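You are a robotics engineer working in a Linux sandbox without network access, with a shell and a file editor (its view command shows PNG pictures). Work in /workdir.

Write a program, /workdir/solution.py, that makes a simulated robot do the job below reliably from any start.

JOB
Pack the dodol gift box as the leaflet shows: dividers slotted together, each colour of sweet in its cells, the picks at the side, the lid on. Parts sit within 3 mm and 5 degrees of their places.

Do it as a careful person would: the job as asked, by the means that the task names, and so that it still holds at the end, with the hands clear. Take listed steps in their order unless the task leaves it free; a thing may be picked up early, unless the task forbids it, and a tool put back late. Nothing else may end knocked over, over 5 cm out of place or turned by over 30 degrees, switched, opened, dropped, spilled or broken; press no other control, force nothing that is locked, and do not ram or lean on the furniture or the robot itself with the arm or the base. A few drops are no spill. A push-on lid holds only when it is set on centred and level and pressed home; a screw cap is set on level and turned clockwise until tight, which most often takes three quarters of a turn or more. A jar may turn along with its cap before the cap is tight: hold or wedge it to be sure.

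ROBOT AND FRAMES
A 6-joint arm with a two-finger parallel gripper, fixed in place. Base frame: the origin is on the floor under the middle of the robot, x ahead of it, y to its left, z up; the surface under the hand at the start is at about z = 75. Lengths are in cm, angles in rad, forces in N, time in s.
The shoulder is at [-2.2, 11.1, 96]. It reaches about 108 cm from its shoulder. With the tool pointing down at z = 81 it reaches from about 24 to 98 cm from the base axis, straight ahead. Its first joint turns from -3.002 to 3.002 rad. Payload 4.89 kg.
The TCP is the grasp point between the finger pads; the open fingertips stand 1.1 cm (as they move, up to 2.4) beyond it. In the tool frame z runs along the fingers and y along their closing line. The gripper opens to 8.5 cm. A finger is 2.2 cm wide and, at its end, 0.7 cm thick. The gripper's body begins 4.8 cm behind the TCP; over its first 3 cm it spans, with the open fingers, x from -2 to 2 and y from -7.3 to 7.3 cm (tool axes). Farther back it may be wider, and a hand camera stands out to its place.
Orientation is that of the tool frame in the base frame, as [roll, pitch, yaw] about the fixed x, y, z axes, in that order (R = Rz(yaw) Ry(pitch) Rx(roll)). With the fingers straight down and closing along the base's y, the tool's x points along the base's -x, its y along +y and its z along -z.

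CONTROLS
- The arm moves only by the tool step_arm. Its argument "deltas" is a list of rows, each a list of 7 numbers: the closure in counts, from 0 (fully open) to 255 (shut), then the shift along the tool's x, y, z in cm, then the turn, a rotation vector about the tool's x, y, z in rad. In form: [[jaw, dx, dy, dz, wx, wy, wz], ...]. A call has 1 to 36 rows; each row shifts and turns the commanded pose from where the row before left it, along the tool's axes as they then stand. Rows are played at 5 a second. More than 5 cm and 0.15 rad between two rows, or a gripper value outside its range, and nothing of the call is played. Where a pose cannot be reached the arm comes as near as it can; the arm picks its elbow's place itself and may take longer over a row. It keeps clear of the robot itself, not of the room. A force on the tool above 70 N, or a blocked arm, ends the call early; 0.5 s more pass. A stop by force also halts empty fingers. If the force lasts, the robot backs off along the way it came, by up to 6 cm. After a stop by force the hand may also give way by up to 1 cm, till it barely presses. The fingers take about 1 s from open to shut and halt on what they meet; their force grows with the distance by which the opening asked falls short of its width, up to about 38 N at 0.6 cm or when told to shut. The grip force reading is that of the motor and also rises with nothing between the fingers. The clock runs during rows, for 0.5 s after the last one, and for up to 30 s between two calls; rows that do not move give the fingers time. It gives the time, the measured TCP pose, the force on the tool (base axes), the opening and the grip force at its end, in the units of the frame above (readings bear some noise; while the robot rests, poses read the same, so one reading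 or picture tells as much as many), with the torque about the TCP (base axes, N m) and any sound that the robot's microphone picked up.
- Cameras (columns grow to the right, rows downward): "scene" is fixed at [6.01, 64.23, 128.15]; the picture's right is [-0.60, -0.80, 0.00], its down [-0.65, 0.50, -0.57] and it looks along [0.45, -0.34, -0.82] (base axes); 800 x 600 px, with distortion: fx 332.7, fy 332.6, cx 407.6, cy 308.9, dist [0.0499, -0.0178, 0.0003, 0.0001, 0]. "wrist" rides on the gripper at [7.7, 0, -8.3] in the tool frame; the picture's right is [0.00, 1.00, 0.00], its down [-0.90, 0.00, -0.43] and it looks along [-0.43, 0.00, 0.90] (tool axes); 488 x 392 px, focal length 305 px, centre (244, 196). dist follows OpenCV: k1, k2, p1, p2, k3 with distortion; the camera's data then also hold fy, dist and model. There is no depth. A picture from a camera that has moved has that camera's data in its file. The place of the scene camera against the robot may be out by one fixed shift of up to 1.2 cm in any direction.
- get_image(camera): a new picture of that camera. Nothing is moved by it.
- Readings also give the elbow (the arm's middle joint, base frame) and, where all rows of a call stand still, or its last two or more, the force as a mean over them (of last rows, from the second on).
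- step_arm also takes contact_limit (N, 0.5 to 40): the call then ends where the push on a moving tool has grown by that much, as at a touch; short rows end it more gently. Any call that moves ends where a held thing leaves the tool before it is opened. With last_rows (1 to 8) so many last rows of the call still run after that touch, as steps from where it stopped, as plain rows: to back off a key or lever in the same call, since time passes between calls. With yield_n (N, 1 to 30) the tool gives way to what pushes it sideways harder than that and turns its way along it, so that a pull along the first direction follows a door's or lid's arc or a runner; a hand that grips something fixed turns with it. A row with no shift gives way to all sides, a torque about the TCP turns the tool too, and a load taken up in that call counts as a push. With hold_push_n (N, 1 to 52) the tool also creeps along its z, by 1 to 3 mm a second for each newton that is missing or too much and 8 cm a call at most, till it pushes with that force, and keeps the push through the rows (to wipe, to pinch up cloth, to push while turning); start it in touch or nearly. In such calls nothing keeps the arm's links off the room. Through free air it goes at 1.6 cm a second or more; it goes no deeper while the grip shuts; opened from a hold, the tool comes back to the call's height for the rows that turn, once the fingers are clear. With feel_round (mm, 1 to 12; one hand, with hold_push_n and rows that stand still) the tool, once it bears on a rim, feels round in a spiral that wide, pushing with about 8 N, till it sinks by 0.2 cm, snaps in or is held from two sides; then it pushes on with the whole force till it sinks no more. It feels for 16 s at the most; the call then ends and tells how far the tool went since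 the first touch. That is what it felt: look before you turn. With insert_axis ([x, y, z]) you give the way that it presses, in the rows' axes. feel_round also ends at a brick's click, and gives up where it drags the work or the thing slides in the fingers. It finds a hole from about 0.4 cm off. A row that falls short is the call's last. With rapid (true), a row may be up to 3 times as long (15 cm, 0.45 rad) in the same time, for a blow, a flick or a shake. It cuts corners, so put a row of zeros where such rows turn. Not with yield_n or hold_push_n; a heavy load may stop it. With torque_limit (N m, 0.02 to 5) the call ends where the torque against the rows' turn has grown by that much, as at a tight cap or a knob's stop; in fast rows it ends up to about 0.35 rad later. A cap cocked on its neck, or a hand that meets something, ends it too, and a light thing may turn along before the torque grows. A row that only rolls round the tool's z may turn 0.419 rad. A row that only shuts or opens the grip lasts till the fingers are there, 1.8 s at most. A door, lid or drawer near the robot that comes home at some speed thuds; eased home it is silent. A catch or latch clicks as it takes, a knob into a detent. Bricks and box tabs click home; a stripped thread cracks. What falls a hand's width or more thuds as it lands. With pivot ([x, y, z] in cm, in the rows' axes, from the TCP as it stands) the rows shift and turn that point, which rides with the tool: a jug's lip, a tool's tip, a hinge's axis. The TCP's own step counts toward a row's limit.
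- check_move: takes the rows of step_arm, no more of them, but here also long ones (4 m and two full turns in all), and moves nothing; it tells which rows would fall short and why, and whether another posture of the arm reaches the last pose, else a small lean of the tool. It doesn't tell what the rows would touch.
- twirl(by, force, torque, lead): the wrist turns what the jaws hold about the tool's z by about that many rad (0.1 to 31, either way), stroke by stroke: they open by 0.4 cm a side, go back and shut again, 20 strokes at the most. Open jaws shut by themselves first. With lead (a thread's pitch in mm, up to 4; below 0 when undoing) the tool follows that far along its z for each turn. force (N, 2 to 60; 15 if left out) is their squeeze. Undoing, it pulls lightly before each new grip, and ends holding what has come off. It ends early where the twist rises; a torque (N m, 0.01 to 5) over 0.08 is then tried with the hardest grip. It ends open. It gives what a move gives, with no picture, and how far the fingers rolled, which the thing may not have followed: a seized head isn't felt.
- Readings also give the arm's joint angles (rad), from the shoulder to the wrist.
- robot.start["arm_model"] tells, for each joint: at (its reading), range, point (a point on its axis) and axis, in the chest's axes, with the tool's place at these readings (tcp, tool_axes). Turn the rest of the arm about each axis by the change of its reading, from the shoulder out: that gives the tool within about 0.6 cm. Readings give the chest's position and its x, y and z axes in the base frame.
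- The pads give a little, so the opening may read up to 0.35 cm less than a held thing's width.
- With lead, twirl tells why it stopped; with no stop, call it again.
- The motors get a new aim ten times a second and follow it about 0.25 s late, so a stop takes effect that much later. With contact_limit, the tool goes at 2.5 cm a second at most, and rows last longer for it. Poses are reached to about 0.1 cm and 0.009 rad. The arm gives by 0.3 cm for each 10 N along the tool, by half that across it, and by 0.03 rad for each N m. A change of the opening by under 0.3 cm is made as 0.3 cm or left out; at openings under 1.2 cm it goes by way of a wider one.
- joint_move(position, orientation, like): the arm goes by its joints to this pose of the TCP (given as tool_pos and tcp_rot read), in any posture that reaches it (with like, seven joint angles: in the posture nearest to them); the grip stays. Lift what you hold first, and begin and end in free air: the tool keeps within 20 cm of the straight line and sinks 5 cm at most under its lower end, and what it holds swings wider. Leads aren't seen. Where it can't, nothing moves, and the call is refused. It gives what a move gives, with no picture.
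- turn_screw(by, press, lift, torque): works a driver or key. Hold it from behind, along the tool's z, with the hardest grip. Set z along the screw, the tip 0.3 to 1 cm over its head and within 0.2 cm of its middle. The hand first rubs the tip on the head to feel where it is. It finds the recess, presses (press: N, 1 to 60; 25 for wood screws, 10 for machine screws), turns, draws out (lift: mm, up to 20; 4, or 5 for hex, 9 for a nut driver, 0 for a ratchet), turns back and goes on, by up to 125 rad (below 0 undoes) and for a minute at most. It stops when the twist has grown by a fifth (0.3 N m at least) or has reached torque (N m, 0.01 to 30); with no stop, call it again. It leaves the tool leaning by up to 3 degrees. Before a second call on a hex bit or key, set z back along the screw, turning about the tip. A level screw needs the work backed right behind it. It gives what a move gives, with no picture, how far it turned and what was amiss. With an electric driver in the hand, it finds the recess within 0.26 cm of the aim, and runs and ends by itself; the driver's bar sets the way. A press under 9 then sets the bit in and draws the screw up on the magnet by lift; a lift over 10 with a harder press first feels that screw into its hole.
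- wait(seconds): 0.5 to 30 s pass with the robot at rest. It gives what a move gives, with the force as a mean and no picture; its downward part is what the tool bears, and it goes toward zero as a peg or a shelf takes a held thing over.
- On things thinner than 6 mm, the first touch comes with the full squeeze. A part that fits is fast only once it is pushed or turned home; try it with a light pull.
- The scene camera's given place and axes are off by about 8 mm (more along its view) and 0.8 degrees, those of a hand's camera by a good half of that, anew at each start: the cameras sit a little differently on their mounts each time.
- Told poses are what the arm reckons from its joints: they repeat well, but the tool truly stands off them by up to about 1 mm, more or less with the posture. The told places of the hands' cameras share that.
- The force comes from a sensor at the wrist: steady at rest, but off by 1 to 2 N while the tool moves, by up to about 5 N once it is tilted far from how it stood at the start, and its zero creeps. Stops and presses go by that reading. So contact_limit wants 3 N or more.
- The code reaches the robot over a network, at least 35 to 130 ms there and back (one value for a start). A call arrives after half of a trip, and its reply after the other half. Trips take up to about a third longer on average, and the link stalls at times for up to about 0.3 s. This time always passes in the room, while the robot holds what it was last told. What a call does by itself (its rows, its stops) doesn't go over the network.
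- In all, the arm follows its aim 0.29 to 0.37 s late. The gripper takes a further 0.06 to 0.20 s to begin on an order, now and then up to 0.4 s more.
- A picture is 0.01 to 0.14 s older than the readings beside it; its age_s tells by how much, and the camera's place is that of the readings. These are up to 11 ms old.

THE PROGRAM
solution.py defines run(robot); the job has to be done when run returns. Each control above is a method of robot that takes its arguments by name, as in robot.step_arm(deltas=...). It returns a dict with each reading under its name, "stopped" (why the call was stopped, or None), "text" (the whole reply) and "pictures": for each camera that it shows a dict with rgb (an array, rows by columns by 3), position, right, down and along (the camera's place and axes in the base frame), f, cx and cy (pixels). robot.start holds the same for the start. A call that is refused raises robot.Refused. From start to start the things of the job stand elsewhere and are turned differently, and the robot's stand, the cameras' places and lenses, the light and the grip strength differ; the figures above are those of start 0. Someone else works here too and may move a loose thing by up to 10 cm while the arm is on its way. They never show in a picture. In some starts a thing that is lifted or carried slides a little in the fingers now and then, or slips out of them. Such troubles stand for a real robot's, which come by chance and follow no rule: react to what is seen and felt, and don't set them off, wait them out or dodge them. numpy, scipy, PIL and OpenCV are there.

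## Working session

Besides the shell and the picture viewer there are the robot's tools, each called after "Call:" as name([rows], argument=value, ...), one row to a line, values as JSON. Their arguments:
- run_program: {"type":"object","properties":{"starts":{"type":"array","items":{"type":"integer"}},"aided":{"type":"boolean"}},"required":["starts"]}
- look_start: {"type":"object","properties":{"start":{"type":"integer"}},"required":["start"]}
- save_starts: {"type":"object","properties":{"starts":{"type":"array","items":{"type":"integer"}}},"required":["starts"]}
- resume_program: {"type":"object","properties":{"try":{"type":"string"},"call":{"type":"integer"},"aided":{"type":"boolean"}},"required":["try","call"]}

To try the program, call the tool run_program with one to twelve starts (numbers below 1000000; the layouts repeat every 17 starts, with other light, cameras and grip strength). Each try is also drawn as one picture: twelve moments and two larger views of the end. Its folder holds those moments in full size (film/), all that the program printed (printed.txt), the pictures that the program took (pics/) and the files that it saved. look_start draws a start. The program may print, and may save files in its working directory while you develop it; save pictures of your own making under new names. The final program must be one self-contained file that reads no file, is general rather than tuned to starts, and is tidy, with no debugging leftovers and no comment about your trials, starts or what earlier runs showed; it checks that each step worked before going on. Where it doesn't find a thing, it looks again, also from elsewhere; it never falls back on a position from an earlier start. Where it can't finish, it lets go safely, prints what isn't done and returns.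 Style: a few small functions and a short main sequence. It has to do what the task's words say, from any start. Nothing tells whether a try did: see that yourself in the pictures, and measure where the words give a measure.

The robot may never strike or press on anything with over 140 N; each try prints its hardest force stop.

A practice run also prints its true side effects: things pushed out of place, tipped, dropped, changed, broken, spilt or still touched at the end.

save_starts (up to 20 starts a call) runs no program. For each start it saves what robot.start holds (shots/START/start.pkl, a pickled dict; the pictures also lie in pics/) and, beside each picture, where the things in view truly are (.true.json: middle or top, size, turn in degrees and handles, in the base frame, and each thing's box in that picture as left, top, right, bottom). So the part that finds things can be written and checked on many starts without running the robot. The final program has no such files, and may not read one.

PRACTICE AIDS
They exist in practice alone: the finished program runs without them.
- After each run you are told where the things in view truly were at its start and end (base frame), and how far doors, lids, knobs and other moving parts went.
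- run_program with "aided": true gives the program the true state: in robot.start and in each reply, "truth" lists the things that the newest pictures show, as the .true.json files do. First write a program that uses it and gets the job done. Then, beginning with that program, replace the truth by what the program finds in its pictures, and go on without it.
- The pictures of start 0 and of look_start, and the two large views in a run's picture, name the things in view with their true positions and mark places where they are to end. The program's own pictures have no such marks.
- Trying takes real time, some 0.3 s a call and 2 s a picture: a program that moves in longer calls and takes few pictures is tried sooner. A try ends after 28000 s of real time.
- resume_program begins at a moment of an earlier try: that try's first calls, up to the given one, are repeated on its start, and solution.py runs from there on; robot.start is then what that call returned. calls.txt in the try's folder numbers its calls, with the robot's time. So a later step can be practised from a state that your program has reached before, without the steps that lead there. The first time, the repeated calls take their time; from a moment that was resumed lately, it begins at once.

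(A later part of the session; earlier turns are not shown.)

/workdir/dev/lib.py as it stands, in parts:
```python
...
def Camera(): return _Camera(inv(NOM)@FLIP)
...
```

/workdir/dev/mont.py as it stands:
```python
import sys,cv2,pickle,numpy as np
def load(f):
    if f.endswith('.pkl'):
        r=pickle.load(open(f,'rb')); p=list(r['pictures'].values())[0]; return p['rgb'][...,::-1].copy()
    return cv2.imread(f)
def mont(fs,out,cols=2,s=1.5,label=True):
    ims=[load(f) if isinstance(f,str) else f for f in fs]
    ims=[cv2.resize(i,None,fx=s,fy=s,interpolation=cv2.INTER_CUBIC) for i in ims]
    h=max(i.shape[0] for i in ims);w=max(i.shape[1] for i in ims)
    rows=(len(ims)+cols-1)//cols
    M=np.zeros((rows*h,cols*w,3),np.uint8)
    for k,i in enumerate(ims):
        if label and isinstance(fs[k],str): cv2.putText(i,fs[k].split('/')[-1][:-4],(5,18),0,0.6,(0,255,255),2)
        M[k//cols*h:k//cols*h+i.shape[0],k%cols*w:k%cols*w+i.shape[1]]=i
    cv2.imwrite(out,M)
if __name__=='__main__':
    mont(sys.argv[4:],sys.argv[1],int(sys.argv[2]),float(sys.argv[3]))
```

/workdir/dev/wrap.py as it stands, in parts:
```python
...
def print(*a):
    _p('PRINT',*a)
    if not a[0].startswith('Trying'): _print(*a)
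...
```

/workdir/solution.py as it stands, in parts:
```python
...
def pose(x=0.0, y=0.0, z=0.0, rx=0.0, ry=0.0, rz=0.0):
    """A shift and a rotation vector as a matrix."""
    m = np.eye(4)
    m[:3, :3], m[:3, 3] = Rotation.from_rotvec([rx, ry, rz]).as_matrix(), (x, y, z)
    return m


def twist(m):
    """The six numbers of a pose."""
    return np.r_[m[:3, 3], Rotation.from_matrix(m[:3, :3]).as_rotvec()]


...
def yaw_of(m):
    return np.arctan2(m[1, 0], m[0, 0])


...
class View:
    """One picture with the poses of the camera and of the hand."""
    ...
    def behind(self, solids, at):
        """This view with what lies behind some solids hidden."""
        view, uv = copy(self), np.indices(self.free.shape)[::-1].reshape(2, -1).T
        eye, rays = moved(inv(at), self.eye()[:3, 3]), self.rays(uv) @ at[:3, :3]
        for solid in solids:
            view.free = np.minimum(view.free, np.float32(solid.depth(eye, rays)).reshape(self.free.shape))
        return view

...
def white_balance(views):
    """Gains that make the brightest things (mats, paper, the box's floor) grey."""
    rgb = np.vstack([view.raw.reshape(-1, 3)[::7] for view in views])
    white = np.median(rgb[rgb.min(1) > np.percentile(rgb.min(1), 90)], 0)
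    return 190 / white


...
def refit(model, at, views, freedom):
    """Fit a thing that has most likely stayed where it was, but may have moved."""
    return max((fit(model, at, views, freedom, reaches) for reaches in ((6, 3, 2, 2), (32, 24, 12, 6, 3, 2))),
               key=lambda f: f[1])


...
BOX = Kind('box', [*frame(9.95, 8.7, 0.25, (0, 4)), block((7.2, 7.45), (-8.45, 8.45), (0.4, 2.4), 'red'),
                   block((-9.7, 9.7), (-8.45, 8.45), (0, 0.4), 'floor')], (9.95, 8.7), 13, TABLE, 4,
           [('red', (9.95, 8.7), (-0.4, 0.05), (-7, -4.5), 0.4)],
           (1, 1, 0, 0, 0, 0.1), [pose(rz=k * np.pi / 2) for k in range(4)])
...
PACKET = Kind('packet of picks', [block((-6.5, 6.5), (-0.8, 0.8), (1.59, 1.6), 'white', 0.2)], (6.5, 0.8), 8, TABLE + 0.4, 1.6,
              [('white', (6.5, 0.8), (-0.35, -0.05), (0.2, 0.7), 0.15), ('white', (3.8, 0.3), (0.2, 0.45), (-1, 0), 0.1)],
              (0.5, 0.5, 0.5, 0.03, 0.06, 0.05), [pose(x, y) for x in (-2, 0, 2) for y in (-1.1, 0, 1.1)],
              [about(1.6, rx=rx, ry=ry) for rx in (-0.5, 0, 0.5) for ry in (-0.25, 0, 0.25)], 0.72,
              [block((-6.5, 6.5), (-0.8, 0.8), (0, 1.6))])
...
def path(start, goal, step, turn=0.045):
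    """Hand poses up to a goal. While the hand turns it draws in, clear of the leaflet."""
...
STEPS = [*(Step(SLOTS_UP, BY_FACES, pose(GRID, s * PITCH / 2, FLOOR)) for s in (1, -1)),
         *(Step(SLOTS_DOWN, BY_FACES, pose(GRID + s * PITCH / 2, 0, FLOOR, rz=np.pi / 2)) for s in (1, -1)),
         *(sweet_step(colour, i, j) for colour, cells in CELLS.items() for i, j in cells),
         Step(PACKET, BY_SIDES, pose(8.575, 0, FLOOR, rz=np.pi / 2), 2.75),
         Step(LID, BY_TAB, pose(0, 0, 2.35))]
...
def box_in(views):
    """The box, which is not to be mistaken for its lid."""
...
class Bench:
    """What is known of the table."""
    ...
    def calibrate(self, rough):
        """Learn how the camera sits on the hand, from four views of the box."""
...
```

View /workdir/v.png

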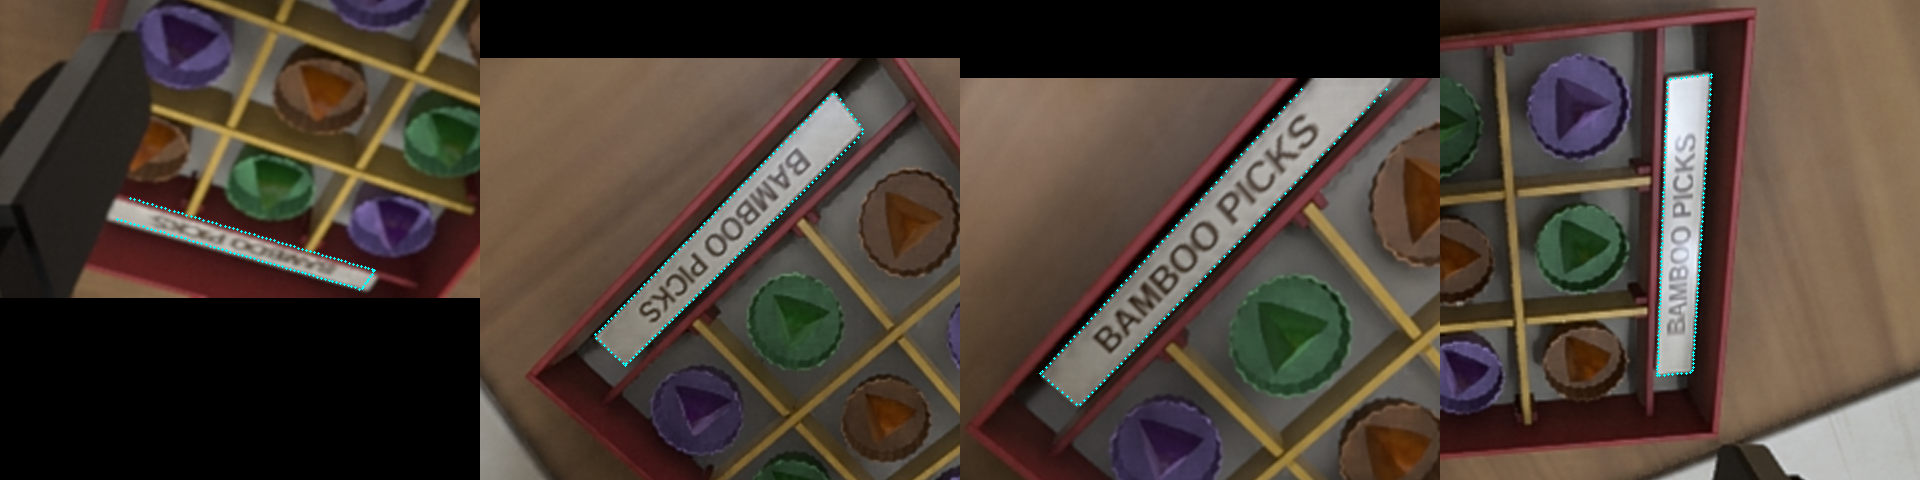

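```bash
cd /workdir/dev && grep -n -A22 "^def measure" ../solution.py; grep -n -A14 "^def refit" ../solution.py; cat > t66.py <<'E'
from lib import *
import json,types
name='048_start319'
fs=sorted(glob.glob(f'/workdir/runs/{name}/pics/*_wrist.png'),key=lambda f:int(os.path.basename(f).split('_')[0]))[1:]
cam=Camera()
def load(f):
    p=json.load(open(f[:-4]+'.json')); p['rgb']=cv2.imread(f)[...,::-1]; return View(p,8.5,cam)
first=[load(f) for f in fs[:6]]; cam.gain=white_balance(first); it=iter(fs[6:10])
b=Bench(types.SimpleNamespace(camera=cam,go=lambda m:None,look=lambda:load(next(it)))); b.calibrate(box_in(first))
print('calibrated box',b.box[:3,3].round(2),np.degrees(yaw_of(b.box)).round(1))
st=STEPS[13]
for sel in (fs[-12:-9],fs[-15:-12],fs[-15:-9]):
    views=[load(f) for f in sel]
    box=pose(rz=np.radians(-8)); box[:3,3]=[59.6,14.7,b.box[2,3]]
    for r in (1.5,.5): box,s=refit(BOX.model,box,views,(r,r,0,0,0,.06*r))
    at,sure=refit(PACKET.model,box@st.place,[v.behind(BOX.model,box) for v in views],(.5,.5,0,0,0,.05)); t=twist(inv(box@st.place)@at)
    print([os.path.basename(f)[:3] for f in sel],box[:2,3].round(2),round(s,2),'sure',round(sure,2),'off',t[:3].round(2),np.degrees(t[3:]).round(1))
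E
OMP_NUM_THREADS=1 timeout 550 python3 t66.py
```

```text
460:def measure(kind, rough, views, reach=8):
461-    """The best fit from a rough pose, and the share of the outline that confirms it."""
462-    tries = [fit(kind.model, rough @ guess, views, kind.freedom, (reach, reach / 2, 3)) for guess in kind.guesses]
463-    return fit(kind.model, max(tries, key=lambda t: t[1])[0], views, kind.freedom, (3, 2, 2))
464-
465-
466:def measure_anyhow(kind, rough, views):
467-    """The same for a thing that may lie in any way; in doubt it is taken to stand."""
468-    tries = [fit(kind.model, rough @ guess, views, kind.freedom, (14, 8, 4)) for guess in (*kind.guesses, *kind.tumbles)]
469-    starts = [at for at, _ in sorted(tries, key=lambda t: -t[1])[:4]]
470-    if kind.name == 'divider':
471-        starts.append(starts[0] @ about(1, rx=np.pi))
472-    tries = [fit(kind.model, at, views, kind.freedom, (6, 3, 2, 2)) for at in starts]
473-    return max(tries, key=lambda t: t[1] + 0.06 * (abs(t[0][2, 2]) > 0.9))
474-
475-
476-def flattened(at):
477-    """A divider that seems to lie nearly flat lies quite flat."""
478-    roll = wrap(np.arctan2(at[2, 1], at[2, 2]) - np.pi / 2, np.pi)
479-    return at @ about(1, rx=-roll) if abs(roll) < 0.2 else at
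480-
481-
482-def by_label(at, views):
483-    """The packet's pose with its printed face as the top, whichever face lies up."""
484-    def print_on(face):
485-        line = moved(face, np.linspace((-3.5, 0, 1.6), (3.5, 0, 1.6), 70))
486-        facing = [view for view in views if moved(inv(face), view.eye()[:3, 3])[2] > 5]
487-        bright = [shade(view.colours(view.pixels(line)[None]), 'white')[0] for view in facing]
488-        unseen = 0.06 + 0.01 * face[2, 2]
333:def refit(model, at, views, freedom):
334-    """Fit a thing that has most likely stayed where it was, but may have moved."""
335-    return max((fit(model, at, views, freedom, reaches) for reaches in ((6, 3, 2, 2), (32, 24, 12, 6, 3, 2))),
336-               key=lambda f: f[1])
337-
338-
339-# ---------------------------------------------------------------- spotting by templates
340-
341-NEAR = 10       # the radius of a close search
342-
343-
344-def top_view(views, points, colours):
345-    """How some colours show at level points, as the views agree on it, and which points are seen."""
346-    pixels = [view.pixels(points) for view in views]
347-    seen = np.array([view.clear(uv, points) for view, uv in zip(views, pixels)])
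calibrated box [59.61 15.72 75.  ] -5.1
['887', '890', '893'] [60.27 15.19] 0.75 sure 0.56 off [ 0.06 -0.14  0.  ] [0.  0.  1.1]
['871', '874', '877'] [60.26 15.2 ] 0.79 sure 0.63 off [ 0.06 -0.12  0.  ] [0. 0. 1.]
['871', '874', '877', '887', '890', '893'] [60.27 15.2 ] 0.77 sure 0.59 off [ 0.06 -0.12  0.  ] [0. 0. 1.]
```

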